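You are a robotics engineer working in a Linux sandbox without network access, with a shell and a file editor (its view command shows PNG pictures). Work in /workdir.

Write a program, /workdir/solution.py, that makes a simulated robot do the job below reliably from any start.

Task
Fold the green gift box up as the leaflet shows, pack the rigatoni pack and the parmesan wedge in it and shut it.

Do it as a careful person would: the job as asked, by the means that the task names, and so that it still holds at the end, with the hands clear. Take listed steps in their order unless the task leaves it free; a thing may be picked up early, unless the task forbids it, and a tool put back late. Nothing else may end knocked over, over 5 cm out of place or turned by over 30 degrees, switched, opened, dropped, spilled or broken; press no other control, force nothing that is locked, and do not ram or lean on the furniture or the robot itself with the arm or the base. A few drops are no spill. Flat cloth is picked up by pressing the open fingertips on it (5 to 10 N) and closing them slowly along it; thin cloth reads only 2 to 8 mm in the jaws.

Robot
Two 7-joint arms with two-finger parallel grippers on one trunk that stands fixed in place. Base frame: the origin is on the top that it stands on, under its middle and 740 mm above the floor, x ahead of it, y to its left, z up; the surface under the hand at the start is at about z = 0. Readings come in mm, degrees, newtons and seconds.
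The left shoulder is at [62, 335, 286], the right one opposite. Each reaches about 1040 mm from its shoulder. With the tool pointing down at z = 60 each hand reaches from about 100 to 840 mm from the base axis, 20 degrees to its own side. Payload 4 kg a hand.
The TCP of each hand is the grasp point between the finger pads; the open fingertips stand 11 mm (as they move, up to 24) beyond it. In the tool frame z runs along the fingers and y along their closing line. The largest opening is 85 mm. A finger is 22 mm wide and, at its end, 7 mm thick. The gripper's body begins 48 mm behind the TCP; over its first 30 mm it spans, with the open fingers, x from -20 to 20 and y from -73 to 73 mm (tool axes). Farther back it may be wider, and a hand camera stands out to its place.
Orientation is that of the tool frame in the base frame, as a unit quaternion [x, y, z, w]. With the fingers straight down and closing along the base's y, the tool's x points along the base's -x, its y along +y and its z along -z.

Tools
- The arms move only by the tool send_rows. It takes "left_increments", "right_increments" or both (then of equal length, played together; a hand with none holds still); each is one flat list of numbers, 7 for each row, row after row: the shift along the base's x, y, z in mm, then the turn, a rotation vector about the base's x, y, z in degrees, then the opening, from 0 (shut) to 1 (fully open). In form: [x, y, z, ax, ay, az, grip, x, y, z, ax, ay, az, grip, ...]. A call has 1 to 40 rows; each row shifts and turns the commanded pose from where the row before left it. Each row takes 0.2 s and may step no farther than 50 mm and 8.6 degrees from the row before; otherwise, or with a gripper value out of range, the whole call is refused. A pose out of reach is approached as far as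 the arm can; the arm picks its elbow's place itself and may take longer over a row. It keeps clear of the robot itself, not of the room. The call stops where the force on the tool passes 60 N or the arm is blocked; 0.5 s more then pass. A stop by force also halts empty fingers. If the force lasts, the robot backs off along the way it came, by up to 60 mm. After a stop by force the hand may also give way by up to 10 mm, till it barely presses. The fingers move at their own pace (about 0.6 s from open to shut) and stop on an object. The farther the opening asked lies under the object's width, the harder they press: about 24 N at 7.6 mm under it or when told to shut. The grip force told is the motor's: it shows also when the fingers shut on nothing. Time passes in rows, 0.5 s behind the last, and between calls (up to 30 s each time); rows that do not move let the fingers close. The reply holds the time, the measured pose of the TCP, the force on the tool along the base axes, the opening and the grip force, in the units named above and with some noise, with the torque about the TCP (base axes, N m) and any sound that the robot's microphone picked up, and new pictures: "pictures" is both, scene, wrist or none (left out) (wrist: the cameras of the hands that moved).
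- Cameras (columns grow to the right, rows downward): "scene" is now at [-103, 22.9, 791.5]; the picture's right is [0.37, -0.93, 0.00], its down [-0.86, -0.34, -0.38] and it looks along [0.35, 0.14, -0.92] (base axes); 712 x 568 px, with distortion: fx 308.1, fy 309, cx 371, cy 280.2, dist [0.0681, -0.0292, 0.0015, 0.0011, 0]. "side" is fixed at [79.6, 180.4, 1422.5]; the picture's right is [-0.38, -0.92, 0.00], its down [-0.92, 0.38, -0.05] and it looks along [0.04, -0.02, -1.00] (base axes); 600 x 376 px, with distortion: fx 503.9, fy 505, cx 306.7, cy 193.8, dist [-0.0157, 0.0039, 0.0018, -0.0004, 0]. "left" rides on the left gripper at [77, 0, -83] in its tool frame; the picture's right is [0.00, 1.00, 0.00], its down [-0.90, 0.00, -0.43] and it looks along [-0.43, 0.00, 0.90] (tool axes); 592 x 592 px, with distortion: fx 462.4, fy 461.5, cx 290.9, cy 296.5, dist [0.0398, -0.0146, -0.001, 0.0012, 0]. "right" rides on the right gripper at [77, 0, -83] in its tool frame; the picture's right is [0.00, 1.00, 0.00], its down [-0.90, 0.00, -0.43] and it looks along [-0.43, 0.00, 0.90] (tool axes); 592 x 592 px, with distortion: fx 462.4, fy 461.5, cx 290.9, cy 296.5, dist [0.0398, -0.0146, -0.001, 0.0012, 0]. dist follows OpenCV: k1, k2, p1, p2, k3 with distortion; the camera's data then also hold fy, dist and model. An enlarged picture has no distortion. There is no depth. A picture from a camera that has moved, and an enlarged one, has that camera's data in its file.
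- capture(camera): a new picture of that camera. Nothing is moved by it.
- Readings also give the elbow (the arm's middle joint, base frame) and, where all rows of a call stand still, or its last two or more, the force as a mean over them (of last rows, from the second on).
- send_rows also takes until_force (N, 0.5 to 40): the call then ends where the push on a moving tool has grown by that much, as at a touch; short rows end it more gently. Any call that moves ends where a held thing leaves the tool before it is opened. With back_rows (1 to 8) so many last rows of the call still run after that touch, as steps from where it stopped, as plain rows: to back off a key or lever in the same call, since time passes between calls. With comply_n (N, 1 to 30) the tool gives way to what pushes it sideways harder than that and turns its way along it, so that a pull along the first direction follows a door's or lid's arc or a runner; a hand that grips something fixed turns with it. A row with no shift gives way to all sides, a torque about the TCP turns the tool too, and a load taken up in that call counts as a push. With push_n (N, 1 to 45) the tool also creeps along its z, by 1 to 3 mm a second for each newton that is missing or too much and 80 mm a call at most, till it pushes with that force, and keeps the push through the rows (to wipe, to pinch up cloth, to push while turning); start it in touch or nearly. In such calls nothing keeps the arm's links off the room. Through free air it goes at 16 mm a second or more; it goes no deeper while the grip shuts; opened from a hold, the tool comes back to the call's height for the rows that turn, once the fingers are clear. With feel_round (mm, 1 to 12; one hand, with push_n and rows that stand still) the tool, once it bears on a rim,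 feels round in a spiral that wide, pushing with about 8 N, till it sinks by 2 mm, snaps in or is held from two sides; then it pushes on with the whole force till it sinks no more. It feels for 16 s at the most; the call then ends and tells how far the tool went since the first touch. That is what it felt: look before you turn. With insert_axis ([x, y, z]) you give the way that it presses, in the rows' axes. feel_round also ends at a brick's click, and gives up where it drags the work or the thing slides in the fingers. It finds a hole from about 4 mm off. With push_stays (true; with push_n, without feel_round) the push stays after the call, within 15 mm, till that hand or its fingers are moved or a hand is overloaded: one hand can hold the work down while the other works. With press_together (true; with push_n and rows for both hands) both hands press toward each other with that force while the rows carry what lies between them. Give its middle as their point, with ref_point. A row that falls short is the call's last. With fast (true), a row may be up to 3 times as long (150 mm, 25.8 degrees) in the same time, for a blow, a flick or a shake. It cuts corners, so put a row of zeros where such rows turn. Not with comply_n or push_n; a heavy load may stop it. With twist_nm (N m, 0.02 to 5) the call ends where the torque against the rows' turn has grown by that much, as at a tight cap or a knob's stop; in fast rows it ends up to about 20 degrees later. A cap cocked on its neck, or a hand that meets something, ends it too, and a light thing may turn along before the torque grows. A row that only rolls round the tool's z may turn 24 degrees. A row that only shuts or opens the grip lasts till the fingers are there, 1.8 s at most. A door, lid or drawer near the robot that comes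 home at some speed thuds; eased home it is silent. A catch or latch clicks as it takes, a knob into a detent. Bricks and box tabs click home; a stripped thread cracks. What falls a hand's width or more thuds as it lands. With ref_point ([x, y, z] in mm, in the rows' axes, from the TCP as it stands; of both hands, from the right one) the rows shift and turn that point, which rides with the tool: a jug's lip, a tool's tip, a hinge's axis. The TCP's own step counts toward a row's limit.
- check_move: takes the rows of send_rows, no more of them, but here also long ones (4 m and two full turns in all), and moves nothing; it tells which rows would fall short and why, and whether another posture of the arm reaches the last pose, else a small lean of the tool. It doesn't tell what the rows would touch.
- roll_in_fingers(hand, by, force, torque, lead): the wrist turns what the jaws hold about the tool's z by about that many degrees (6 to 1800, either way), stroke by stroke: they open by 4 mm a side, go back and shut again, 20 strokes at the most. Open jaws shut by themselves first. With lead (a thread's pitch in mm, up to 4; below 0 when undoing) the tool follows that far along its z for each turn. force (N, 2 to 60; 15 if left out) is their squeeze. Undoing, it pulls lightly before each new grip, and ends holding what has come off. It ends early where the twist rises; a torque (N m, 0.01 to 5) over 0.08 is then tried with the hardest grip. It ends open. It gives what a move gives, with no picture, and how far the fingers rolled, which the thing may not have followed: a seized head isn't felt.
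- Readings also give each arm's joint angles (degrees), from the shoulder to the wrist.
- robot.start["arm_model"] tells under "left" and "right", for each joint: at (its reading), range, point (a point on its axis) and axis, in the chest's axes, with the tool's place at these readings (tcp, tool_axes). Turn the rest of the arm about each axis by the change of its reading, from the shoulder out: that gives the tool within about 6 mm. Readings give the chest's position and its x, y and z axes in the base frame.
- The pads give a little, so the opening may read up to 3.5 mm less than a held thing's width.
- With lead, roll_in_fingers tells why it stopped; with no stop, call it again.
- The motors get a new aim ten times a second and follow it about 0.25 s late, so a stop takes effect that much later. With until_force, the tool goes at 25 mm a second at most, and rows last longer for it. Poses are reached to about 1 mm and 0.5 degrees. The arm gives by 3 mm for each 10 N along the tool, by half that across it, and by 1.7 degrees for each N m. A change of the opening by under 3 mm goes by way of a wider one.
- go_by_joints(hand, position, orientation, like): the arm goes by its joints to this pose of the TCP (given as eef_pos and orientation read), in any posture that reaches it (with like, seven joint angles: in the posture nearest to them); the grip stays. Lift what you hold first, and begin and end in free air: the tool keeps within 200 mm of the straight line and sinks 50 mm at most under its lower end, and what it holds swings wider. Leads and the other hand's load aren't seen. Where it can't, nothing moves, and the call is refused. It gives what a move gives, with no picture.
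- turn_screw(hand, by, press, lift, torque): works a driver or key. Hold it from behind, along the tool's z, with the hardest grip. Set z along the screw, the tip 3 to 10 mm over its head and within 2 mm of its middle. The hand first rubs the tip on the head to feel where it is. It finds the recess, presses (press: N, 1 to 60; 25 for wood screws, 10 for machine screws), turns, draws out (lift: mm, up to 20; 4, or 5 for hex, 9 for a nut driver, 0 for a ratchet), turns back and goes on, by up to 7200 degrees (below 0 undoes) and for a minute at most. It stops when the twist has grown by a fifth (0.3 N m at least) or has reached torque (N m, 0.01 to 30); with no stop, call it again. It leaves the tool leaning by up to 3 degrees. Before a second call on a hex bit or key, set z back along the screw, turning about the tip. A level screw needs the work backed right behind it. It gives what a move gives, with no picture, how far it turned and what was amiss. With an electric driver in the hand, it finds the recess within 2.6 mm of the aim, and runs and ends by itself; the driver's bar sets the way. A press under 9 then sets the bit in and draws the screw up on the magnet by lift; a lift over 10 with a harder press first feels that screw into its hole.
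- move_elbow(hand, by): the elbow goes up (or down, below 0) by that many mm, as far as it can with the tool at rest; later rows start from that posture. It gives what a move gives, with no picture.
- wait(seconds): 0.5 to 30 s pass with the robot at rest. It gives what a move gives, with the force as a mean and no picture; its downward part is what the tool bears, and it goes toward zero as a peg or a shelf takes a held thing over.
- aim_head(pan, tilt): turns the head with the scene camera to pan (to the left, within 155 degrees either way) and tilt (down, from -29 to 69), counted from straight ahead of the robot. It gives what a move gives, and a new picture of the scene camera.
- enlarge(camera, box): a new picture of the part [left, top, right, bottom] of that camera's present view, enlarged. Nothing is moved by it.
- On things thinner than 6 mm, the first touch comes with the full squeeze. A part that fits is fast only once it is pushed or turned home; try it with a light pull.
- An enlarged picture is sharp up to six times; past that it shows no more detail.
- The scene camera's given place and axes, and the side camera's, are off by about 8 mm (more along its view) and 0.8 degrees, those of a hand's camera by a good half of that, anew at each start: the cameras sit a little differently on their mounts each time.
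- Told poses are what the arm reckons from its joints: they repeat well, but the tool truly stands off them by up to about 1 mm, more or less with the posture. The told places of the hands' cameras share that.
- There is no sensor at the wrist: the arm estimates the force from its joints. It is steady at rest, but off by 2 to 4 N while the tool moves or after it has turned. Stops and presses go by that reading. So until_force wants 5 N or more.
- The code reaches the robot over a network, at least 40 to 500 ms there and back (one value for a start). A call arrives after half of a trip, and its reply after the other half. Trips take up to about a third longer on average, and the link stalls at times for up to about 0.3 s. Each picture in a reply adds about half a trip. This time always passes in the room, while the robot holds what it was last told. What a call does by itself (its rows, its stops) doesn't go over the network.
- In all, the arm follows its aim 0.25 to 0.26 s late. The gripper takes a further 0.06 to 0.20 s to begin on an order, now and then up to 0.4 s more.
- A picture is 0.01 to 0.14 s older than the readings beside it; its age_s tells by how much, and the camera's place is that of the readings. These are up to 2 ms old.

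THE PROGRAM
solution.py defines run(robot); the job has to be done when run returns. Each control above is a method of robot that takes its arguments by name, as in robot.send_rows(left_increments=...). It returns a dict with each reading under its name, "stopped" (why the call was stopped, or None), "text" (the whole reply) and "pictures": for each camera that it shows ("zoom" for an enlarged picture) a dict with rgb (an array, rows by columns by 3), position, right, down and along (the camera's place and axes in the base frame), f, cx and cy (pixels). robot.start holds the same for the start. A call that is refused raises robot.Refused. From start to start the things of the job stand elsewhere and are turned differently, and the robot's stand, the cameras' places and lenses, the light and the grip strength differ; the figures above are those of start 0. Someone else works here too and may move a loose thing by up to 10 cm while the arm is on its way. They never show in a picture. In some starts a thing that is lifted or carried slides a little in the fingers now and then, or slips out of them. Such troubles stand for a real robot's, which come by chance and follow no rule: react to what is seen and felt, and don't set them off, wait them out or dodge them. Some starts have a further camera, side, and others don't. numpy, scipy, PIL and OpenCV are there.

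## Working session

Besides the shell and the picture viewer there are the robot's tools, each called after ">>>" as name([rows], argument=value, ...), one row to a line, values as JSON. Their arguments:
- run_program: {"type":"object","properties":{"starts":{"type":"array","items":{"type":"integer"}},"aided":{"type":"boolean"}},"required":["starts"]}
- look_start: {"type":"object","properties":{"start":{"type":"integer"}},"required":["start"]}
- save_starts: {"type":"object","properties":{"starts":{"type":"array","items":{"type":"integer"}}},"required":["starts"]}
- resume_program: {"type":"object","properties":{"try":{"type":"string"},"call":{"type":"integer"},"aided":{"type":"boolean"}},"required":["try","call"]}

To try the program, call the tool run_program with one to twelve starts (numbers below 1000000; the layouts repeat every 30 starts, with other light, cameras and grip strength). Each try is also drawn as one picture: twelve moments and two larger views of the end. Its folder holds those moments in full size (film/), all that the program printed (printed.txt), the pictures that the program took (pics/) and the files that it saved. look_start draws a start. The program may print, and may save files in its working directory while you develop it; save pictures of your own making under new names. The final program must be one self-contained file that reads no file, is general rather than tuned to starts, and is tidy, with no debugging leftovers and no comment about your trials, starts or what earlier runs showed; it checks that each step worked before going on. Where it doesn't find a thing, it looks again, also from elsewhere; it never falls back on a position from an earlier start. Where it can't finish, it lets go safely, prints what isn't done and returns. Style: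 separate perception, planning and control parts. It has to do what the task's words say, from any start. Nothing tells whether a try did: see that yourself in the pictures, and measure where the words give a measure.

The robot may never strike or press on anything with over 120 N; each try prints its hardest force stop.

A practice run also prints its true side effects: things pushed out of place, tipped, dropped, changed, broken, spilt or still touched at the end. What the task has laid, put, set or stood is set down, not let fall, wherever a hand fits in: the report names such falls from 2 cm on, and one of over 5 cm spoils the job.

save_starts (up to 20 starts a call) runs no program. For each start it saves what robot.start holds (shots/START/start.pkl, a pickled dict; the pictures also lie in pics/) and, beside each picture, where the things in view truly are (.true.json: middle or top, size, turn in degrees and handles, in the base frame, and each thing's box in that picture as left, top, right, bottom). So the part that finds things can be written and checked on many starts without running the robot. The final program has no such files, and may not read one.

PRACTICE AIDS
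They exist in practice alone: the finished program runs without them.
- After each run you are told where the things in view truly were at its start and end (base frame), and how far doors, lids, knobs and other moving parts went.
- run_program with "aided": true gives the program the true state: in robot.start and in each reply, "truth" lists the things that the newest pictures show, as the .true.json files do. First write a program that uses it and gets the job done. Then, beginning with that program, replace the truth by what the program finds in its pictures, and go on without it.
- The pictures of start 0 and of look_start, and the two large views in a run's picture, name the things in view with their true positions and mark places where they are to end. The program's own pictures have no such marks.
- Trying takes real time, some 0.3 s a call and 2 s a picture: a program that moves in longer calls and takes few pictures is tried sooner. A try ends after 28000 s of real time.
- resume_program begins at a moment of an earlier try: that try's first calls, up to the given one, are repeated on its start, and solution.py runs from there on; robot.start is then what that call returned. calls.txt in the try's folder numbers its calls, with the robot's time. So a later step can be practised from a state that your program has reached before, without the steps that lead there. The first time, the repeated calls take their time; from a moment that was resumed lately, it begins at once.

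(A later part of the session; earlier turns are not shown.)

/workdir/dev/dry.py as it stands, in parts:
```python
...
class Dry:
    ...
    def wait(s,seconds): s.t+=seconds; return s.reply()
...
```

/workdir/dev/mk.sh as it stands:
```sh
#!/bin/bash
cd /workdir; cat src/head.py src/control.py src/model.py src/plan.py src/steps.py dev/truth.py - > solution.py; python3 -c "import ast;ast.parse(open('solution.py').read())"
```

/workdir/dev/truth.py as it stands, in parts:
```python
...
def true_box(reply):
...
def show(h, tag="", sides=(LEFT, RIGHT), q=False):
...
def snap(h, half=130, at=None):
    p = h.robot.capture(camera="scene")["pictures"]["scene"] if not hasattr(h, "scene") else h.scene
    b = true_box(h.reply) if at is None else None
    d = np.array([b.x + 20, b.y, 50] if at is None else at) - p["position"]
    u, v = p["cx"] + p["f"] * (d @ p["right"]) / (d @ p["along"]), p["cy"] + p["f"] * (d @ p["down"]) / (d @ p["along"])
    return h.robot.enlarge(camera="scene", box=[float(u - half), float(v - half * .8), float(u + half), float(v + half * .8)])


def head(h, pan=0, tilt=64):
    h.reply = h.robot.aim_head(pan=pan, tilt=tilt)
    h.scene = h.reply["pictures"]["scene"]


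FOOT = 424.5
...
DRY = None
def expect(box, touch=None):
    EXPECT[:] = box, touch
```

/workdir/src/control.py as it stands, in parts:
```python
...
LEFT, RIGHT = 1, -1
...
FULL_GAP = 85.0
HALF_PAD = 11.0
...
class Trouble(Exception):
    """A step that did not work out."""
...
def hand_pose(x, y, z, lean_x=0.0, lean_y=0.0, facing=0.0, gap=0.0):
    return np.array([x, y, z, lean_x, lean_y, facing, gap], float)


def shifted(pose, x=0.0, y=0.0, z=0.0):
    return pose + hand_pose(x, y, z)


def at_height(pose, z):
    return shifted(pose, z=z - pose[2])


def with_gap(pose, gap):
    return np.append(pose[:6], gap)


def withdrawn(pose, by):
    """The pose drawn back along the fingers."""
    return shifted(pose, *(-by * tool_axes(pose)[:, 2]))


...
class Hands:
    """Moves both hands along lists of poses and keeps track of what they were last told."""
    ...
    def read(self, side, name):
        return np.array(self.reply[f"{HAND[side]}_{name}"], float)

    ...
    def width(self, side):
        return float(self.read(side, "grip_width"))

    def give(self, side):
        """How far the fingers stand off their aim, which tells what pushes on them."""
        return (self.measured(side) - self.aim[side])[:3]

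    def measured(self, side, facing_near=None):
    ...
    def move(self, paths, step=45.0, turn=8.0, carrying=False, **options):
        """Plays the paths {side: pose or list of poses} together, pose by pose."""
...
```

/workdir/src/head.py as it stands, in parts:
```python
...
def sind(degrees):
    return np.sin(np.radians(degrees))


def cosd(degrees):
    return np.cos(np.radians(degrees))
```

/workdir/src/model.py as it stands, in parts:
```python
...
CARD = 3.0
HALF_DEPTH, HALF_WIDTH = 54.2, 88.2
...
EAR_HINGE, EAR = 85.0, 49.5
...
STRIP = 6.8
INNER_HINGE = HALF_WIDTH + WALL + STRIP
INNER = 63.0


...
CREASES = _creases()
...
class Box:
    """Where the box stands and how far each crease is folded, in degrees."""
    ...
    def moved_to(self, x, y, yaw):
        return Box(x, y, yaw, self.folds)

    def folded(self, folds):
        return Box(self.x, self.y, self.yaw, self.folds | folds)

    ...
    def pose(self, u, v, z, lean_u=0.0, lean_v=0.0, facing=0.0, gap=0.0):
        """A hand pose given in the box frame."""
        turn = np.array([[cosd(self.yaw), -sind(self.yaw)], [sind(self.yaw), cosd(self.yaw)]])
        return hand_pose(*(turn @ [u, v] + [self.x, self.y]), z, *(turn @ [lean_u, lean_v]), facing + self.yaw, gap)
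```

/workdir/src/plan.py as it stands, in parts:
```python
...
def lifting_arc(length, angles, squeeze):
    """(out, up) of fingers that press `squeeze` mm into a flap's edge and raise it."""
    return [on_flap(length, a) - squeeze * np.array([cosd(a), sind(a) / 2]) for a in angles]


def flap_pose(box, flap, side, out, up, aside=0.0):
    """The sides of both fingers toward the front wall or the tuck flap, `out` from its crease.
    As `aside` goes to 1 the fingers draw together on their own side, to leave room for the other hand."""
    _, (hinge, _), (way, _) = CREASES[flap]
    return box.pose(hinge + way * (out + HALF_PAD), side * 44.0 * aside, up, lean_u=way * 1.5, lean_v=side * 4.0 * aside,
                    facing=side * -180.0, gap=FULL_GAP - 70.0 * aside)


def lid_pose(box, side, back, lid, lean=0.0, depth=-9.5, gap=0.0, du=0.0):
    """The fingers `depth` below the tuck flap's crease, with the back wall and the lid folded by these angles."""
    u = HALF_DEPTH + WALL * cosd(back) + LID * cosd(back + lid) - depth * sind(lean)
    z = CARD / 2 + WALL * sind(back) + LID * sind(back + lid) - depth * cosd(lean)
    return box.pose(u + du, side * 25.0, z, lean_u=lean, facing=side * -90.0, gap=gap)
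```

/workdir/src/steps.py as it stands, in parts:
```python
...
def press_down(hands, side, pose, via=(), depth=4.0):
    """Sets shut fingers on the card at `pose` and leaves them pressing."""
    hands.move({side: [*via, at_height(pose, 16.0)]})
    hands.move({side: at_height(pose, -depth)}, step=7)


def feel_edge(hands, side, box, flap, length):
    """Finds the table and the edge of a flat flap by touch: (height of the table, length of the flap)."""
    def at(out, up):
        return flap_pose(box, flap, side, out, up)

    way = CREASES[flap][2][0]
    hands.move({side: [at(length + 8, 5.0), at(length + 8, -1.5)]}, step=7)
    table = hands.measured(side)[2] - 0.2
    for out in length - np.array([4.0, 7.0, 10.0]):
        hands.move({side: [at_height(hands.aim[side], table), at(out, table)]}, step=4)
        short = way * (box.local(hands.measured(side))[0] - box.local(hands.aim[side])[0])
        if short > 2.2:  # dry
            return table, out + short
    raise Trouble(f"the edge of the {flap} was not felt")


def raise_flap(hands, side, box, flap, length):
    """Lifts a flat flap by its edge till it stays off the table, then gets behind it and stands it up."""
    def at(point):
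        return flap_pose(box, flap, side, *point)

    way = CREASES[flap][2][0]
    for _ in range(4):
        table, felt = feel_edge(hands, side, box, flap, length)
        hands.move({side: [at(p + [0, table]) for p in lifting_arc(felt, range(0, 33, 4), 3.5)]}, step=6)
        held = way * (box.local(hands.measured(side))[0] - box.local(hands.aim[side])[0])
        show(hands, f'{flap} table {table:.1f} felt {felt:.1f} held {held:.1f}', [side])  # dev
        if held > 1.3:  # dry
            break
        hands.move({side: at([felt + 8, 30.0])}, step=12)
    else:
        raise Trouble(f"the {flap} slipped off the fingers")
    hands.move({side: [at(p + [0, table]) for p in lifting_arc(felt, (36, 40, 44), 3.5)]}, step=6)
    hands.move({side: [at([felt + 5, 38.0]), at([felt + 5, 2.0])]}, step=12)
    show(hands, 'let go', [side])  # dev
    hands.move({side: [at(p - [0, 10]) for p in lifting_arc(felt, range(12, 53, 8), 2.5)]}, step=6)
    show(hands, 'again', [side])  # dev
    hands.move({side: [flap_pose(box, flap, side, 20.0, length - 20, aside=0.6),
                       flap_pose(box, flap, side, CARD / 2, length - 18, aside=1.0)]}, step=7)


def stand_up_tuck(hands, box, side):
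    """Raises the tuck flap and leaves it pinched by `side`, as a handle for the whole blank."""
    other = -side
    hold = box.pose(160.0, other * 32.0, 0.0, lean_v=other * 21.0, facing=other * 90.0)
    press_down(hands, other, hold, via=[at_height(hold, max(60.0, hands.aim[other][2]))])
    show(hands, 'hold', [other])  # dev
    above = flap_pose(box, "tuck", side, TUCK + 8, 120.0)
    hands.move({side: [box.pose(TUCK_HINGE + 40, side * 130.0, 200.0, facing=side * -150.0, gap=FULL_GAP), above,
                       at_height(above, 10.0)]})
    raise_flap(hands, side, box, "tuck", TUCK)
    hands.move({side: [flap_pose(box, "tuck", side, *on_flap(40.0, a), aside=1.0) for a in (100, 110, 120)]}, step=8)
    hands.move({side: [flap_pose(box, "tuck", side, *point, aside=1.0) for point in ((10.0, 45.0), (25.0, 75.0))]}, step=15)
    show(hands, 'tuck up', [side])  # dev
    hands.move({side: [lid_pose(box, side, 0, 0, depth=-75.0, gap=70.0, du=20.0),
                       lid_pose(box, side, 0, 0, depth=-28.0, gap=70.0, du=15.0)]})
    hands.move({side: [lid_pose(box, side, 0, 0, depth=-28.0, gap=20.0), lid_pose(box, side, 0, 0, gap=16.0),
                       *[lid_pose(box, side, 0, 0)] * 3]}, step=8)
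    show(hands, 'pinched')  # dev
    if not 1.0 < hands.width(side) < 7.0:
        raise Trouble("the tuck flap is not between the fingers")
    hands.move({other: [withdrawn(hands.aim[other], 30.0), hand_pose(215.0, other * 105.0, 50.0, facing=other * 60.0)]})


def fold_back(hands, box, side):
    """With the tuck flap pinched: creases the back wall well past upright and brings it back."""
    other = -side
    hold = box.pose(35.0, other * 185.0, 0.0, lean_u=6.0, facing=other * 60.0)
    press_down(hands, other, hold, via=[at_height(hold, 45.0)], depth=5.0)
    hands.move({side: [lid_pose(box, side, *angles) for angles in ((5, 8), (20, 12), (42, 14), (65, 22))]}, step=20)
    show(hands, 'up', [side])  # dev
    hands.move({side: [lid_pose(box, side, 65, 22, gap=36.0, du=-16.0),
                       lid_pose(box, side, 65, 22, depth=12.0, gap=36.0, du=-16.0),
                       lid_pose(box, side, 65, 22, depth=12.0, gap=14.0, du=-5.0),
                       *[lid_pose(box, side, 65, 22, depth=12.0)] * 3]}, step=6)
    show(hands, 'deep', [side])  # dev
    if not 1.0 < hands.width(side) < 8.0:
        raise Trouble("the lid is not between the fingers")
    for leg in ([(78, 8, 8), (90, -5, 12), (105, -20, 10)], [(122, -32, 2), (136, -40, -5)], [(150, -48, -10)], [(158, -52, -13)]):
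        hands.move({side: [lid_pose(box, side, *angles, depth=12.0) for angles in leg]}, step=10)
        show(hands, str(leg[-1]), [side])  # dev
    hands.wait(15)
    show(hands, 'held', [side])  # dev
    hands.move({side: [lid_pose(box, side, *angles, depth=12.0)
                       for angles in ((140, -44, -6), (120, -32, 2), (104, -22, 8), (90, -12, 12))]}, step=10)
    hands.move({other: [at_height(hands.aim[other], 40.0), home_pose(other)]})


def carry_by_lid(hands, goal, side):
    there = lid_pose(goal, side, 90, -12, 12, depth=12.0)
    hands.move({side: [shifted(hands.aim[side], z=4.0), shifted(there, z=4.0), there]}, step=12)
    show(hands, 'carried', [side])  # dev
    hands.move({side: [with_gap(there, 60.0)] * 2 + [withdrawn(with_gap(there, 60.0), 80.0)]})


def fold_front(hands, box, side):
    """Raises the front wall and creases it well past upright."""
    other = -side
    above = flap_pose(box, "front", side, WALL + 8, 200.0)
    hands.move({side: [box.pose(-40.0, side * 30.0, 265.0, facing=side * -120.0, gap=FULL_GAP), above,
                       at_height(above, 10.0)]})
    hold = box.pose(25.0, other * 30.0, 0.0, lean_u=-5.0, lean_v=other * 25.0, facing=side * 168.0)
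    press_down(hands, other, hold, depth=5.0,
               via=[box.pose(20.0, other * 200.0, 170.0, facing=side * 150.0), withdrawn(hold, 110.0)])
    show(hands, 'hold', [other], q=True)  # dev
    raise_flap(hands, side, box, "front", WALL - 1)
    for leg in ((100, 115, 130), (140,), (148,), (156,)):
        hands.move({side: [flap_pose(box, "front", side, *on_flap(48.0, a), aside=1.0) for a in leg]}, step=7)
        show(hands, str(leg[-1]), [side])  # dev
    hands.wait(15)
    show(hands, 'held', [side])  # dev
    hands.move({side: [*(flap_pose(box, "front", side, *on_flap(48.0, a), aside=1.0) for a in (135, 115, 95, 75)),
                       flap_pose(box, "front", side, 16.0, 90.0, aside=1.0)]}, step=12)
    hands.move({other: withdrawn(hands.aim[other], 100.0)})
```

```bash
cd /workdir; python3 - <<'E'
s=open('src/steps.py').read()
s=s.replace("    for _ in range(4):\n        table, felt","    for squeeze in (4.5, 5.5, 4.0, 6.5, 5.0):\n        table, felt")
s=s.replace("range(0, 33, 4), 3.5)","range(0, 33, 4), squeeze)").replace("(36, 40, 44), 3.5)","(36, 40, 44), squeeze - 1)")
s=s.replace("for a in (100, 110, 120)]}, step=8)","for a in (100, 112)]}, step=8)")
old=s[s.index("    hands.move({side: [lid_pose(box, side, *angles) for angles in ((5, 8)"):s.index("    show(hands, 'deep'")]
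new="""    hands.move({side: [lid_pose(box, side, *angles)
                       for angles in ((5, 8), (20, 16), (42, 20), (64, 26), (64, 26, 28), (64, 26))]}, step=20)
    show(hands, 'up', [side])  # dev
    hands.move({side: [lid_pose(box, side, 64, 26, gap=56.0, du=-26.0)]}, step=6)  # dev
    show(hands, 'open', [side])  # dev
    hands.move({side: [lid_pose(box, side, 64, 26, depth=11.0, gap=56.0, du=-26.0)]}, step=6)  # dev
    show(hands, 'down', [side])  # dev
    hands.move({side: [lid_pose(box, side, 64, 26, depth=11.0, gap=14.0, du=-5.0),
                       *[lid_pose(box, side, 64, 26, depth=11.0)] * 3]}, step=6)
"""
s=s.replace(old,new).replace("depth=12.0","depth=11.0")
open('src/steps.py','w').write(s)
E
grep -n "" runs/027_start4/calls.txt | sed -n 12,26p | tr '\n' ';'; head -3 runs/027_start4/printed.txt | cut -c1-150
dev/mk.sh <<'E'
def run(robot):
    h = Hands(robot)
    head(h)
    S = LEFT
    box = true_box(h.reply)
    stand_up_tuck(h, box, S)
    box = Box(FOOT - 255, S * 85, 0)
    h.move({S: lid_pose(box, S, 0, 1)}, step=10); expect(box); show(h, 'pulled', [S])
    fold_back(h, box, S)
    box = Box(min(300, FOOT - 85), S * 55, 0)
    carry_by_lid(h, box, S); expect(box.folded({'back': 86, 'lid': -16, 'tuck': 20}), ['floor', 'front']); show(h, 'free', [S])
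    fold_front(h, box, S); show(h, 'F done')
E
```

```text
12:12 46.9 s send_rows;13:13 48.9 s send_rows;14:14 52.3 s send_rows;15:15 54.1 s send_rows;16:16 56.3 s send_rows;17:17 65.6 s send_rows;18:18 66.6 s send_rows;19:19 67.9 s send_rows;20:20 69.9 s send_rows;21:21 71.1 s send_rows;22:22 77.0 s send_rows;23:23 78.2 s send_rows;24:24 79.5 s send_rows;25:25 81.9 s send_rows;26:26 82.8 s send_rows;parm t=44 |l e=[-0.2 -0.1 -0.2] F=[-3 -2  0] w=84.7 |r e=[-0.4  0.1  1.2] F=[ 1  3 -4] w=31.2 | 136.2,-31.0,0.2,t0 
drag t=66 |r e=[-0.6  0.3  5.6] F=[-2  0 10] w=65.7 | 93.9,46.5,4.0,t0 rEb1
hold t=71 |r e=[ 0.1  0.3 10.4] F=[-1 -2 23] w=0.0 | 94.0,46.6,4.0,t0 rEb1
```

>>> resume_program(try="027_start4", call=18, aided=true)

```text
start 4: the program crashed; ended at 182 s after 49 calls; force stops 0; side effects: gift box is still touched; gift box front is still touched; picture: runs/028_start4/film.png
truly, at the start (base frame, mm): green gift box middle [136.0, -31.0, 2.0], turned -90.0 degrees; rigatoni pack middle [317.0, 268.0, 10.0], turned -164.0 degrees; green gift box inside top [140.0, -31.0, 3.0], turned -90.0 degrees; parmesan wedge middle [370.0, -218.0, 9.0], turned 100.0 degrees; leaflet middle [521.0, 35.0, 133.0], turned -88.0 degrees; green gift box left lid wing middle [306.0, 70.0, 2.0], turned to 0.0 degrees (shut 90.0, open 0.0); green gift box tuck flap middle [386.0, -30.0, 2.0], turned to -0.0 degrees (shut 90.0, open 0.0); green gift box left back ear middle [220.0, 78.0, 2.0], turned to 0.0 degrees (shut 90.0, open 0.0); green gift box right lid wing middle [306.0, -131.0, 2.0], turned to 0.0 degrees (shut 90.0, open 0.0); green gift box lid middle [306.0, -30.0, 2.0], turned to -0.0 degrees (shut 90.0, open 0.0); green gift box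 back wall middle [222.0, -31.0, 2.0], turned to -0.0 degrees (shut 90.0, open 0.0); green gift box left inner wall middle [136.0, 158.0, 2.0], turned to 0.0 degrees (shut 90.0, open 0.0); green gift box left wall top middle [136.0, 124.0, 2.0], turned to 0.0 degrees (shut 90.0, open 0.0); green gift box right back ear middle [221.0, -139.0, 2.0], turned to 0.0 degrees (shut 90.0, open 0.0); green gift box left outer wall middle [136.0, 89.0, 2.0], turned to -0.0 degrees (shut 90.0, open 0.0)
truly, at the end (base frame, mm): green gift box middle [310.0, 59.0, 2.0], turned -91.0 degrees; rigatoni pack middle [347.0, 345.0, 10.0], turned -180.0 degrees; green gift box inside top [314.0, 59.0, 3.0], turned -91.0 degrees; parmesan wedge middle [345.0, -346.0, 9.0], turned 180.0 degrees; green gift box front wall middle [225.0, 60.0, 2.0], turned to 0.0 degrees (shut 90.0, open 0.0); green gift box back wall middle [366.0, 58.0, 33.0], turned to 85.1 degrees (shut 90.0, open 0.0); green gift box right back ear middle [373.0, -49.0, 31.0], turned to -19.2 degrees (shut 90.0, open 0.0); green gift box right outer wall middle [309.0, -61.0, 2.0], turned to 0.2 degrees (shut 90.0, open 0.0); green gift box right front ear middle [225.0, -49.0, 2.0], turned to 0.4 degrees (shut 90.0, open 0.0); green gift box right wall top middle [308.0, -96.0, 2.0], turned to 0.8 degrees (shut 90.0, open 0.0); green gift box lid middle [392.0, 58.0, 112.0], turned to -20.6 degrees (shut 90.0, open 0.0); green gift box right lid wing middle [391.0, -42.0, 112.0], turned to 0.6 degrees (shut 90.0, open 0.0); green gift box left front ear middle [227.0, 168.0, 2.0], turned to 0.1 degrees (shut 90.0, open 0.0); green gift box right inner wall middle [308.0, -130.0, 3.0], turned to 0.9 degrees (shut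 90.0, open 0.0); green gift box left back ear middle [375.0, 166.0, 31.0], turned to -19.2 degrees (shut 90.0, open 0.0); green gift box left outer wall middle [311.0, 179.0, 2.0], turned to 0.0 degrees (shut 90.0, open 0.0)
truly, parts that move: green gift box left lid wing turns from 90 (shut) to 0 (open) degrees: 0 at the start, 0 to 0.5 on the way, 0.5 at the end; green gift box tuck flap turns from 90 (shut) to 0 (open) degrees: -0 at the start, -6.8 to 105.8 on the way, 4.1 at the end; green gift box left back ear turns from 90 (shut) to 0 (open) degrees: 0 at the start, -38.2 to 0.4 on the way, -19.2 at the end; green gift box right lid wing turns from 90 (shut) to 0 (open) degrees: 0 at the start, 0 to 0.6 on the way, 0.6 at the end; green gift box lid turns from 90 (shut) to 0 (open) degrees: -0 at the start, -46.1 to 18.2 on the way, -20.6 at the end; green gift box back wall turns from 90 (shut) to 0 (open) degrees: -0 at the start, -0.1 to 150.6 on the way, 85.1 at the end; green gift box left inner wall turns from 90 (shut) to 0 (open) degrees: 0 at the start, 0 to 0 on the way, 0 at the end; green gift box left wall top turns from 90 (shut) to 0 (open) degrees: 0 at the start, 0 to 0 on the way, 0 at the end
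 0 -4] w=84.7 | 93.6,46.4,4.2,t0 T50 rEb1
tuck up t=99 |l e=[ 1.   0.3 -1.2] F=[-1 -1 -2] w=15.2 | 93.0,45.3,4.8,t0 T52 rEb1
pinched t=106 |l e=[-0.7 -0.4 -1.2] F=[-3 -5 -1] w=3.0 |r e=[-0.2  1.3 10.5] F=[-2 -1 22] w=0.0 | 93.6,46.0,4.5,t0 T89 rEb1
pulled t=110 |l e=[ 0.6  0.3 -1. ] F=[-3 -2  0] w=2.7 | 170.8,87.0,0.0,t0 L1 T89 rEb1
up t=117 |l e=[-0.1  1.3  1.1] F=[ 1 -1  6] w=3.0 | 168.0,87.3,0.4,t0 B69 L17 T4 rEb1
open t=119 |l e=[ 0.6 -0.  -1. ] F=[-1 -1 -2] w=55.9 | 167.8,87.3,0.5,t0 B72 L11 T9 rEb1
down t=120 |l e=[0.6 0.8 1.1] F=[-1 -1  5] w=56.2 | 167.8,87.3,0.5,t0 B70 L15 T15 rEb1
deep t=123 |l e=[-1.   0.7 -1.6] F=[-3 -3 -2] w=3.4 | 168.8,87.3,0.4,t0 B69 L18 T2 rEb1
(105, -20, 10) t=125 |l e=[ 3.5  0.4 -0.7] F=[ 3 -2 -1] w=4.6 | 161.8,86.0,2.1,t0 B91 L-4 T-7 rEb1
(136, -40, -5) t=127 |l e=[ 0.6 -1.2  4.2] F=[-3 -4 13] w=3.4 | 161.7,86.1,2.2,t0 B124 L-28 T-2 rEb1
(150, -48, -10) t=128 |l e=[ 0.1 -1.9  6.1] F=[-2 -4 16] w=3.0 | 161.7,86.0,2.1,t0 B139 L-38 T-1 lEb-4 rEb-4
(158, -52, -13) t=129 |l e=[-1.1 -2.2  9.7] F=[-6  0 27] w=4.2 | 161.8,86.0,2.1,t0 B143 L-36 T-4 lEb-11 rEb-11
held t=144 |l e=[-1.1 -2.2  3.8] F=[-5 -6 14] w=3.0 | 161.9,86.0,2.2,t0 B151 L-46 T-1 lEb-38 rEb-38
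carried t=153 |l e=[ 0.6 -0.2 -1.3] F=[-2 -2  0] w=2.7 | 306.5,58.4,-0.3,t1 B94 L-17 lEb-19 rEb-19
free t=154 |l e=[ 1.2  0.7 -0.5] F=[-1 -1 -1] w=60.0 | 306.1,58.1,0.3,t0 B87 L-21 T4 lEb-19 rEb-19
hold t=169 |r e=[ 0.7 -0.2  8.4] F=[-3 -2 20] w=0.0 q=[ 19  44 -31 130 -23 -12 153] | 306.2,58.1,0.3,t0 B86 L-21 T4 lEb-19 rEb-19
front table 0.5 felt 56.0 held -0.3 t=177 |l e=[ 0.3 -0.9 -0.8] F=[-1  0 -1] w=85.1 | 309.9,58.9,-0.7,t0 B85 L-21 T4 lEb-19 rEb-19
Traceback (most recent call last):
  File "solution.py", line 513, in run
    fold_front(h, box, S); show(h, 'F done')
    ~~~~~~~~~~^^^^^^^^^^^
  File "solution.py", line 417, in fold_front
    raise_flap(hands, side, box, "front", WALL - 1)
    ~~~~~~~~~~^^^^^^^^^^^^^^^^^^^^^^^^^^^^^^^^^^^^^
  File "solution.py", line 332, in raise_flap
    table, felt = feel_edge(hands, side, box, flap, length)
                  ~~~~~~~~~^^^^^^^^^^^^^^^^^^^^^^^^^^^^^^^^
  File "solution.py", line 322, in feel_edge
    raise Trouble(f"the edge of the {flap} was not felt")
<run_path>.Trouble: the edge of the front was not felt
```

```bash
cd /workdir
head -4 runs/028_start4/printed.txt | cut -c1-150; awk '{printf "%s:%s ", $1, $2}' runs/028_start4/calls.txt
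python3 - <<'E'
s=open('/workdir/src/steps.py').read()
s=s.replace("(4.5, 5.5, 4.0, 6.5, 5.0)","(6.5, 8.0, 5.5, 9.0, 7.0)").replace("(36, 40, 44), squeeze - 1)","(36, 40), squeeze - 1)")
s=s.replace("""    press_down(hands, other, hold, depth=5.0,
""","""    press_down(hands, other, hold, depth=11.0,
""")
s=s.replace("hands.aim[other][2]))])","hands.aim[other][2]))], depth=8.0)")
s=s.replace("box.pose(25.0, other * 30.0, 0.0, lean_u=-5.0","box.pose(22.0, other * 30.0, 0.0, lean_u=-3.0")
open('/workdir/src/steps.py','w').write(s)
E
dev/mk.sh <<'E'
def run(robot):
    h = Hands(robot)
    head(h)
    S = LEFT
    box = true_box(h.reply)
    fold_front(h, box, S); show(h, 'F done')
    h.move({S: [at_height(h.aim[S], 150), hand_pose(250, 200, 215, facing=-90)]}); h.move({-S: [hand_pose(290, -215, 215, facing=90)]})
    snap(h)
E
```

```text
hold t=71 |r e=[-0.   0.3 10.4] F=[-1 -2 22] w=0.0 | 94.0,46.6,4.0,t0 rEb1
tuck table 0.6 felt 56.5 held 0.9 t=82 |l e=[ 0.9  0.5 -1.1] F=[ 0 -1  0] w=84.7 | 94.0,46.6,4.0,t0 T3 rEb1
tuck table 0.4 felt 56.3 held 4.6 t=88 |l e=[ 4.6  0.7 -0.6] F=[ 7 -2 -2] w=85.1 | 93.7,46.4,4.1,t0 T32 rEb1
let go t=91 |l e=[ 0.3 -0.  -1. ] F=[ 0 -1  2] w=84.7 | 93.7,46.4,4.1,t0 T17 rEb1
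1:0.8 2:14.7 3:28.3 4:29.4 5:30.5 6:33.7 7:35.6 8:38.1 9:40.2 10:42.2 11:43.5 12:46.9 13:48.9 14:52.3 15:54.1 16:56.3 17:65.6 18:66.6 19:67.7 20:69.8 21:70.9 22:76.9 23:77.8 24:79.2 25:81.6 26:82.5 27:84.1 28:85.5 29:87.8 30:89.0 31:90.6 32:93.6 33:96.3 34:97.5 35:99.1 36:102.5 37:105.8 38:107.8 39:110.3 40:111.2 41:112.4 42:117.2 43:119.2 44:120.5 45:122.9 46:124.8 47:126.6 48:127.8 49:128.8 50:144.4 51:147.8 52:149.8 53:153.1 54:154.5 55:159.6 56:168.0 57:169.2 58:170.2 59:171.5 60:172.5 61:173.5 62:176.6 63:177.6 64:179.2 65:180.5 66:181.5 67:182.5 
```

>>> resume_program(try="028_start4", call=54, aided=true)

```text
start 4: the program ran to its end; ended at 214 s after 21 calls; force stops 0; side effects: none; picture: runs/029_start4/film.png
truly, at the start (base frame, mm): green gift box middle [136.0, -31.0, 2.0], turned -90.0 degrees; rigatoni pack middle [317.0, 268.0, 10.0], turned -164.0 degrees; green gift box inside top [140.0, -31.0, 3.0], turned -90.0 degrees; parmesan wedge middle [370.0, -218.0, 9.0], turned 100.0 degrees; leaflet middle [521.0, 35.0, 133.0], turned -88.0 degrees; green gift box left lid wing middle [306.0, 70.0, 2.0], turned to 0.0 degrees (shut 90.0, open 0.0); green gift box tuck flap middle [386.0, -30.0, 2.0], turned to -0.0 degrees (shut 90.0, open 0.0); green gift box left back ear middle [220.0, 78.0, 2.0], turned to 0.0 degrees (shut 90.0, open 0.0); green gift box right lid wing middle [306.0, -131.0, 2.0], turned to 0.0 degrees (shut 90.0, open 0.0); green gift box lid middle [306.0, -30.0, 2.0], turned to -0.0 degrees (shut 90.0, open 0.0); green gift box back wall middle [222.0, -31.0, 2.0], turned to -0.0 degrees (shut 90.0, open 0.0); green gift box left inner wall middle [136.0, 158.0, 2.0], turned to 0.0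 degrees (shut 90.0, open 0.0); green gift box left wall top middle [136.0, 124.0, 2.0], turned to 0.0 degrees (shut 90.0, open 0.0); green gift box right back ear middle [221.0, -139.0, 2.0], turned to 0.0 degrees (shut 90.0, open 0.0); green gift box left outer wall middle [136.0, 89.0, 2.0], turned to -0.0 degrees (shut 90.0, open 0.0)
truly, at the end (base frame, mm): green gift box middle [311.0, 60.0, 2.0], turned -93.0 degrees; rigatoni pack middle [347.0, 345.0, 10.0], turned -180.0 degrees; green gift box inside top [315.0, 60.0, 3.0], turned -93.0 degrees; parmesan wedge middle [345.0, -346.0, 9.0], turned 180.0 degrees; green gift box left lid wing middle [400.0, 156.0, 111.0], turned to 0.5 degrees (shut 90.0, open 0.0); green gift box left front ear middle [256.0, 171.0, 31.0], turned to -13.2 degrees (shut 90.0, open 0.0); green gift box right lid wing middle [391.0, -44.0, 111.0], turned to 0.6 degrees (shut 90.0, open 0.0); green gift box tuck flap middle [430.0, 55.0, 183.0], turned to 4.1 degrees (shut 90.0, open 0.0); green gift box lid middle [396.0, 56.0, 111.0], turned to -20.8 degrees (shut 90.0, open 0.0); green gift box left wall top middle [319.0, 215.0, 2.0], turned to 0.0 degrees (shut 90.0, open 0.0); green gift box left outer wall middle [317.0, 180.0, 2.0], turned to 0.1 degrees (shut 90.0, open 0.0); green gift box front wall middle [256.0, 63.0, 33.0], turned to 87.5 degrees (shut 90.0, open 0.0); green gift box left back ear middle [381.0, 164.0, 31.0], turned to -19.2 degrees (shut 90.0, open 0.0); green gift box left inner wall middle [320.0, 249.0, 2.0], turned to 0.0 degrees (shut 90.0, open 0.0); green gift box right inner wall middle [303.0, -129.0, 3.0], turned to 0.8 degrees (shut 90.0, open 0.0); green gift box right wall top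 middle [304.0, -95.0, 2.0], turned to 0.7 degrees (shut 90.0, open 0.0)
truly, parts that move: green gift box left lid wing turns from 90 (shut) to 0 (open) degrees: 0 at the start, 0 to 0.5 on the way, 0.5 at the end; green gift box tuck flap turns from 90 (shut) to 0 (open) degrees: -0 at the start, -6.8 to 105.8 on the way, 4.1 at the end; green gift box left back ear turns from 90 (shut) to 0 (open) degrees: 0 at the start, -38.2 to 0.4 on the way, -19.2 at the end; green gift box right lid wing turns from 90 (shut) to 0 (open) degrees: 0 at the start, 0 to 0.6 on the way, 0.6 at the end; green gift box lid turns from 90 (shut) to 0 (open) degrees: -0 at the start, -46.1 to 18.2 on the way, -20.8 at the end; green gift box back wall turns from 90 (shut) to 0 (open) degrees: -0 at the start, -0.1 to 150.6 on the way, 83.9 at the end; green gift box left inner wall turns from 90 (shut) to 0 (open) degrees: 0 at the start, 0 to 0 on the way, 0 at the end; green gift box left wall top turns from 90 (shut) to 0 (open) degrees: 0 at the start, 0 to 0 on the way, 0 at the end
hold t=170 |r e=[ 0.6  1.8 14.2] F=[-6 -8 32] w=0.0 q=[ 20  44 -30 128 -20  -8 151] | 306.1,58.4,0.4,t0 B86 L-21 T4 lEb-19 rEb-19
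front table 0.5 felt 62.4 held 4.7 t=175 |l e=[-4.7  1.4 -0.7] F=[-12   2   0] w=85.1 | 308.3,59.3,-0.2,t0 F29 B86 L-21 T4 lEb-19 rEb-19
let go t=177 |l e=[-0.2  0.4 -0.8] F=[ 0 -1  0] w=85.1 | 308.7,59.3,-0.3,t0 F12 B86 L-21 T4 lEb-19 rEb-19
again t=180 |l e=[-1.9  0.5 -0.3] F=[-5  0 -1] w=85.1 | 308.7,59.3,-0.3,t0 F48 B86 L-21 T4 lEb-19 rEb-19
130 t=185 |l e=[ 0.2 -0.5  0.9] F=[-3  0  2] w=15.2 | 311.9,61.8,-2.6,t0 F121 B84 L-21 T4 lEb-19 rEb-19
140 t=186 |l e=[ 0.7 -0.8  0.7] F=[-2  0  4] w=14.8 | 311.9,61.8,-2.6,t0 F133 B84 L-21 T4 lEb-19 rEb-19
148 t=187 |l e=[-0.6 -0.6  3. ] F=[-4 -2  8] w=15.2 | 311.9,61.8,-2.6,t0 F138 B84 L-21 T4 lEf-5 lEb-19 rEf-5 rEb-19
156 t=188 |l e=[-1.  -0.6  5.7] F=[-7  0 16] w=15.2 | 311.9,61.8,-2.6,t0 F144 B84 L-21 T4 lEf-17 lEb-19 rEf-17 rEb-19
held t=203 |l e=[ 0.8 -0.1  3.6] F=[-3  1 10] w=15.2 | 312.1,61.8,-2.6,t0 F147 B84 L-21 T4 lEf-28 lEb-19 rEf-28 rEb-19
F done t=207 |l e=[ 0.4  0.2 -0.8] F=[ 0 -1 -1] w=15.2 |r e=[0.2 1.  0.3] F=[ 0  0 -2] w=0.0 | 311.0,60.1,-2.6,t0 F88 B84 L-21 T4 lEf-13 lEb-19 rEf-13 rEb-19
```

```bash
cd /workdir
python3 - <<'E'
s=open('/workdir/src/plan.py').read()
a=s.index("def flap_pose"); b=s.index("def lid_pose")
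s=s[:a]+'''def flap_pose(box, flap, side, out, up, aside=0.0):
    """The sides of both fingers toward the edge of a flap, `out` from its crease.
    As `aside` goes to 1 the fingers draw together on their own side, to leave room for the other hand."""
    if flap == "inner":
        return box.pose(0.0, side * (STRIP_MIDDLE + out + HALF_PAD), up, lean_v=side * 1.0, facing=side * -90.0, gap=10.0)
    _, (hinge, _), (way, _) = CREASES[flap]
    return box.pose(hinge + way * (out + HALF_PAD), side * 44.0 * aside, up, lean_u=way * 1.5, lean_v=side * 4.0 * aside,
                    facing=side * -180.0, gap=FULL_GAP - 70.0 * aside)


def ear_pose(box, wall, side, angle, z=14.0, radius=34.0):
    """Shut fingers against the outer face of an ear folded by `angle`; wall is 1 at the back, -1 in front."""
    along, outward = np.array([-wall * sind(angle), cosd(angle)]), np.array([wall * cosd(angle), sind(angle)])
    u, v = [wall * HALF_DEPTH, EAR_HINGE] + radius * along + (CARD / 2 + np.abs(outward) @ [HALF_PAD, 6.5]) * outward
    if wall > 0:
        lean_u, lean_v = np.interp(angle, [60, 160], [0, -12]), np.interp(angle, [30, 90, 150], [45, 22, 3])
        facing = np.interp(angle, [0, 90], [-160, -180])
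    else:
        lean_u, lean_v, facing = np.interp(angle, [90, 160], [0, 4]), np.interp(angle, [20, 90, 150], [0, 12, 3]), -180.0
    return box.pose(u, side * v, z, lean_u, side * lean_v, side * facing)


def straddle_pose(box, side, v, z, lean, gap, outer):
    """Fingers across a side wall, with the end of the outer or the inner pad at (v, z)."""
    half = (-1 if outer else 1) * gap / 2
    return box.pose(0.0, side * (v + half * cosd(lean)), z - half * sind(lean), 8.0, side * lean, side * -178.0, gap)


'''+s[b:]
open('/workdir/src/plan.py','w').write(s)
s=open('/workdir/src/model.py').read()
s=s.replace("INNER = 63.0\n","STRIP_MIDDLE = INNER_HINGE - STRIP / 2\nINNER = 63.0\n")
open('/workdir/src/model.py','w').write(s)
s=open('/workdir/src/steps.py').read()
a=s.index("def feel_edge"); b=s.index("def stand_up_tuck")
s=s[:a]+'''def pushed_out(hands, side, box, flap):
    """How far the edge of a flap holds the fingers off their aim."""
    outward = flap_pose(box, flap, side, 1.0, 0.0) - flap_pose(box, flap, side, 0.0, 0.0)
    return float(hands.give(side) @ outward[:3])


def feel_edge(hands, side, box, flap, length):
    """Finds the table and the edge of a flat flap by touch: (height of the table, length of the flap)."""
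    hands.move({side: [flap_pose(box, flap, side, length + 8, up) for up in (5.0, -1.5)]}, step=7)
    table = hands.measured(side)[2] - 0.2
    for out in length - np.array([4.0, 7.0, 10.0]):
        hands.move({side: [at_height(hands.aim[side], table), flap_pose(box, flap, side, out, table)]}, step=4)
        if pushed_out(hands, side, box, flap) > 2.2:  # dry
            return table, out + pushed_out(hands, side, box, flap)
    raise Trouble(f"the edge of the {flap} was not felt")


def lift_edge(hands, side, box, flap, length, angle, squeezes):
    """Lifts a flat flap by friction on its edge, so far that it stays off the table when let go."""
    for squeeze in squeezes:
        table, felt = feel_edge(hands, side, box, flap, length)
        arc = [flap_pose(box, flap, side, out, up + table)
               for out, up in lifting_arc(felt, np.linspace(0, angle, 11), squeeze)]
        hands.move({side: arc[:-2]}, step=8)
        held = pushed_out(hands, side, box, flap) > 1.3
        show(hands, f'{flap} table {table:.1f} felt {felt:.1f} held {held}', [side])  # dev
        if held:
            hands.move({side: arc[-2:]}, step=8)
        hands.move({side: flap_pose(box, flap, side, felt + 6, hands.aim[side][2])}, step=12)
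        if held:  # dry
            return felt
    raise Trouble(f"the {flap} slipped off the fingers")


def raise_flap(hands, side, box, flap, length):
    """Lifts the front wall or the tuck flap off the table, then gets behind it and stands it up."""
    felt = lift_edge(hands, side, box, flap, length, 40.0, (6.5, 8.0, 5.5, 9.0, 7.0))
    hands.move({side: flap_pose(box, flap, side, felt + 6, 2.0)}, step=12)
    show(hands, 'let go', [side])  # dev
    angles = range(12, 93, 8)
    hands.move({side: [flap_pose(box, flap, side, out, up - np.interp(a, [50, 90], [9, 16]), np.interp(a, [55, 90], [0, 1]))
                       for a, (out, up) in zip(angles, lifting_arc(felt, angles, 2.5))]}, step=9)
    show(hands, 'again', [side])  # dev


'''+s[b:]
s+='''def shift_by_front(hands, box, goal, side):
    """Pinches the front wall, slides the box to `goal` and leaves the fingers pressing on its floor."""
    def pinch(at, z, gap):
        return at.pose(-HALF_DEPTH, side * 42.0, z, lean_v=side * 10.0, facing=side * 90.0, gap=gap)

    hands.move({side: [pinch(box, 110.0, 50.0), pinch(box, 42.0, 50.0)]})
    hands.move({side: [pinch(box, 42.0, 0.0)] * 4})
    if not 1.0 < hands.width(side) < 7.0:
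        raise Trouble("the front wall is not between the fingers")
    hands.move({side: [pinch(box, 43.0, 0.0), pinch(goal, 43.0, 0.0), pinch(goal, 42.0, 0.0)]}, step=12)
    hands.move({side: [*[pinch(goal, 42.0, 30.0)] * 2, pinch(goal, 80.0, 30.0)]})
    hold = goal.pose(-3.0, side * 42.0, 0.0, lean_v=side * 10.0, facing=side * 90.0)
    press_down(hands, side, hold, via=[at_height(hold, 80.0)], depth=8.0)


def fold_ears(hands, box, side):
    """Creases both ears of one side almost flat against their walls, so that they stay across the box."""
    for wall in (-1, 1):
        start = ear_pose(box, wall, side, -32.0)
        outside = shifted(start, y=side * 25.0 * (wall > 0))
        hands.move({side: [at_height(outside, 90.0), outside, start]})
        hands.move({side: [ear_pose(box, wall, side, a) for a in range(-16, 177, 16)]}, step=12)
        show(hands, 'ear', [side], q=True)  # dev
        hands.wait(3)
        hands.move({side: [ear_pose(box, wall, side, a) for a in (150, 120, 90, 62)]}, step=15)
        hands.move({side: withdrawn(hands.aim[side], 85.0)})
        show(hands, 'ear free', [side])  # dev


def roll_side(hands, box, side):
    """Raises a side wall, rolls its inner wall over the ears and presses the tabs home."""
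    length = INNER + STRIP / 2
    above = flap_pose(box, "inner", side, length + 8, 90.0)
    hands.move({side: [above, at_height(above, 10.0)]})
    lift_edge(hands, side, box, "inner", length, 75.0, (4.5, 6.0, 3.5, 7.0, 5.0))
    show(hands, 'I free', [side], q=True)  # dev
    hands.move({side: [straddle_pose(box, side, 240.0, 70.0, 0.0, 0.0, False), straddle_pose(box, side, 240.0, 12.0, 0.0, 0.0, False)]})
    for leg in ([(228, 12, 0, 0), (200, 34, 0, 0)], [(166, 65, 8, 20), (136, 82, 18, 40)], [(92, 87, 30, 50)], [(56, 77, 32, 46)]):
        hands.move({side: [straddle_pose(box, side, *p, False) for p in leg]}, step=12)
        show(hands, str(leg[-1]), [side])  # dev
    for leg in ([(45, 25, 49)], [(35, 15, 43)], [(27, 6, 30)], [(24, 0, 14), (24, 0, 0), (24, 0, 0), (24, 0, 0)]):
        hands.move({side: [straddle_pose(box, side, HALF_WIDTH + CARD / 2 - 4.0 * (p[2] == 0), *p, True) for p in leg]}, step=6)
        show(hands, str(leg[-1]), [side])  # dev
    hands.move({side: [*[with_gap(hands.aim[side], 40.0)] * 2, at_height(with_gap(hands.aim[side], 40.0), 100.0)]})


'''
open('/workdir/src/steps.py','w').write(s)
E
dev/mk.sh <<'E'
def run(robot):
    h = Hands(robot)
    head(h)
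    S = LEFT
    folds = {'back': 86, 'lid': -21, 'tuck': 4, 'front': 88, 'left back ear': -19, 'right back ear': -19, 'left front ear': -13, 'right front ear': -13}
    expect(Box(min(300, FOOT - 85), S * 55, 0, folds), ['floor', 'front'])
    box = true_box(h.reply)
    if DRY: h.move({S: hand_pose(250, 200, 215, facing=-90)}); show(h, 'setup')
    goal = box.moved_to(min(300, FOOT - 105), -S * 60, 0)
    h.move({-S: hand_pose(290, -S * 150, 200, facing=-S * 90)})
    expect(box, None)
    shift_by_front(h, box, goal, -S); expect(goal, ['floor', 'ear', 'inner', 'outer', 'strip']); show(h, 'shifted', q=True)
    box = true_box(h.reply)
    fold_ears(h, box, S)
    roll_side(h, box, S); show(h, 'side done'); snap(h)
E
python3 dev/dry.py;  python3 dev/dry.py 355
```

```text
  [shifted]  r:J4 140 J6 58 J7 147
  [ear] l>F -2 
  [ear] l>lW -2 l>B 5 l:J4 136 J6 25 J7 170
  [ear free]  l:J4 137 J6 17 J7 175
  [inner table -1.7 felt 62.4 held False]  l:J4 138 J6 31 J7 171
  [(136, 82, 18, 40)]  l:J4 128 J6 32 J7 155
  [(92, 87, 30, 50)]  l:J4 131 J6 23 J7 163
  [(56, 77, 32, 46)]  l:J4 131 J6 13 J7 163
  [(45, 25, 49)]  l:J4 128 J6 14 J7 160
  [(35, 15, 43)]  l:J4 124 J6 23 J7 153
time 71
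  [shifted]  r:J4 145 J6 58 J7 165 MISS 6
  [ear] l>F -2 
  [ear] post 17 leaf 15 l>lW -2 l>B 5 l:J4 145 J6 22 J7 175
  [ear free] post 20 l:J4 145 J6 20 J7 174 MISS 2
  [inner table -1.7 felt 62.4 held False]  l:J4 145 J6 29 J7 169
  [I free]  l:J4 141 J6 20 J7 42
  [(200, 34, 0, 0)]  l:J4 141 J6 36 J7 118
  [(92, 87, 30, 50)]  l:J4 139 J6 18 J7 125
  [(56, 77, 32, 46)]  l:J4 139 J6 5 J7 124
time 71
```

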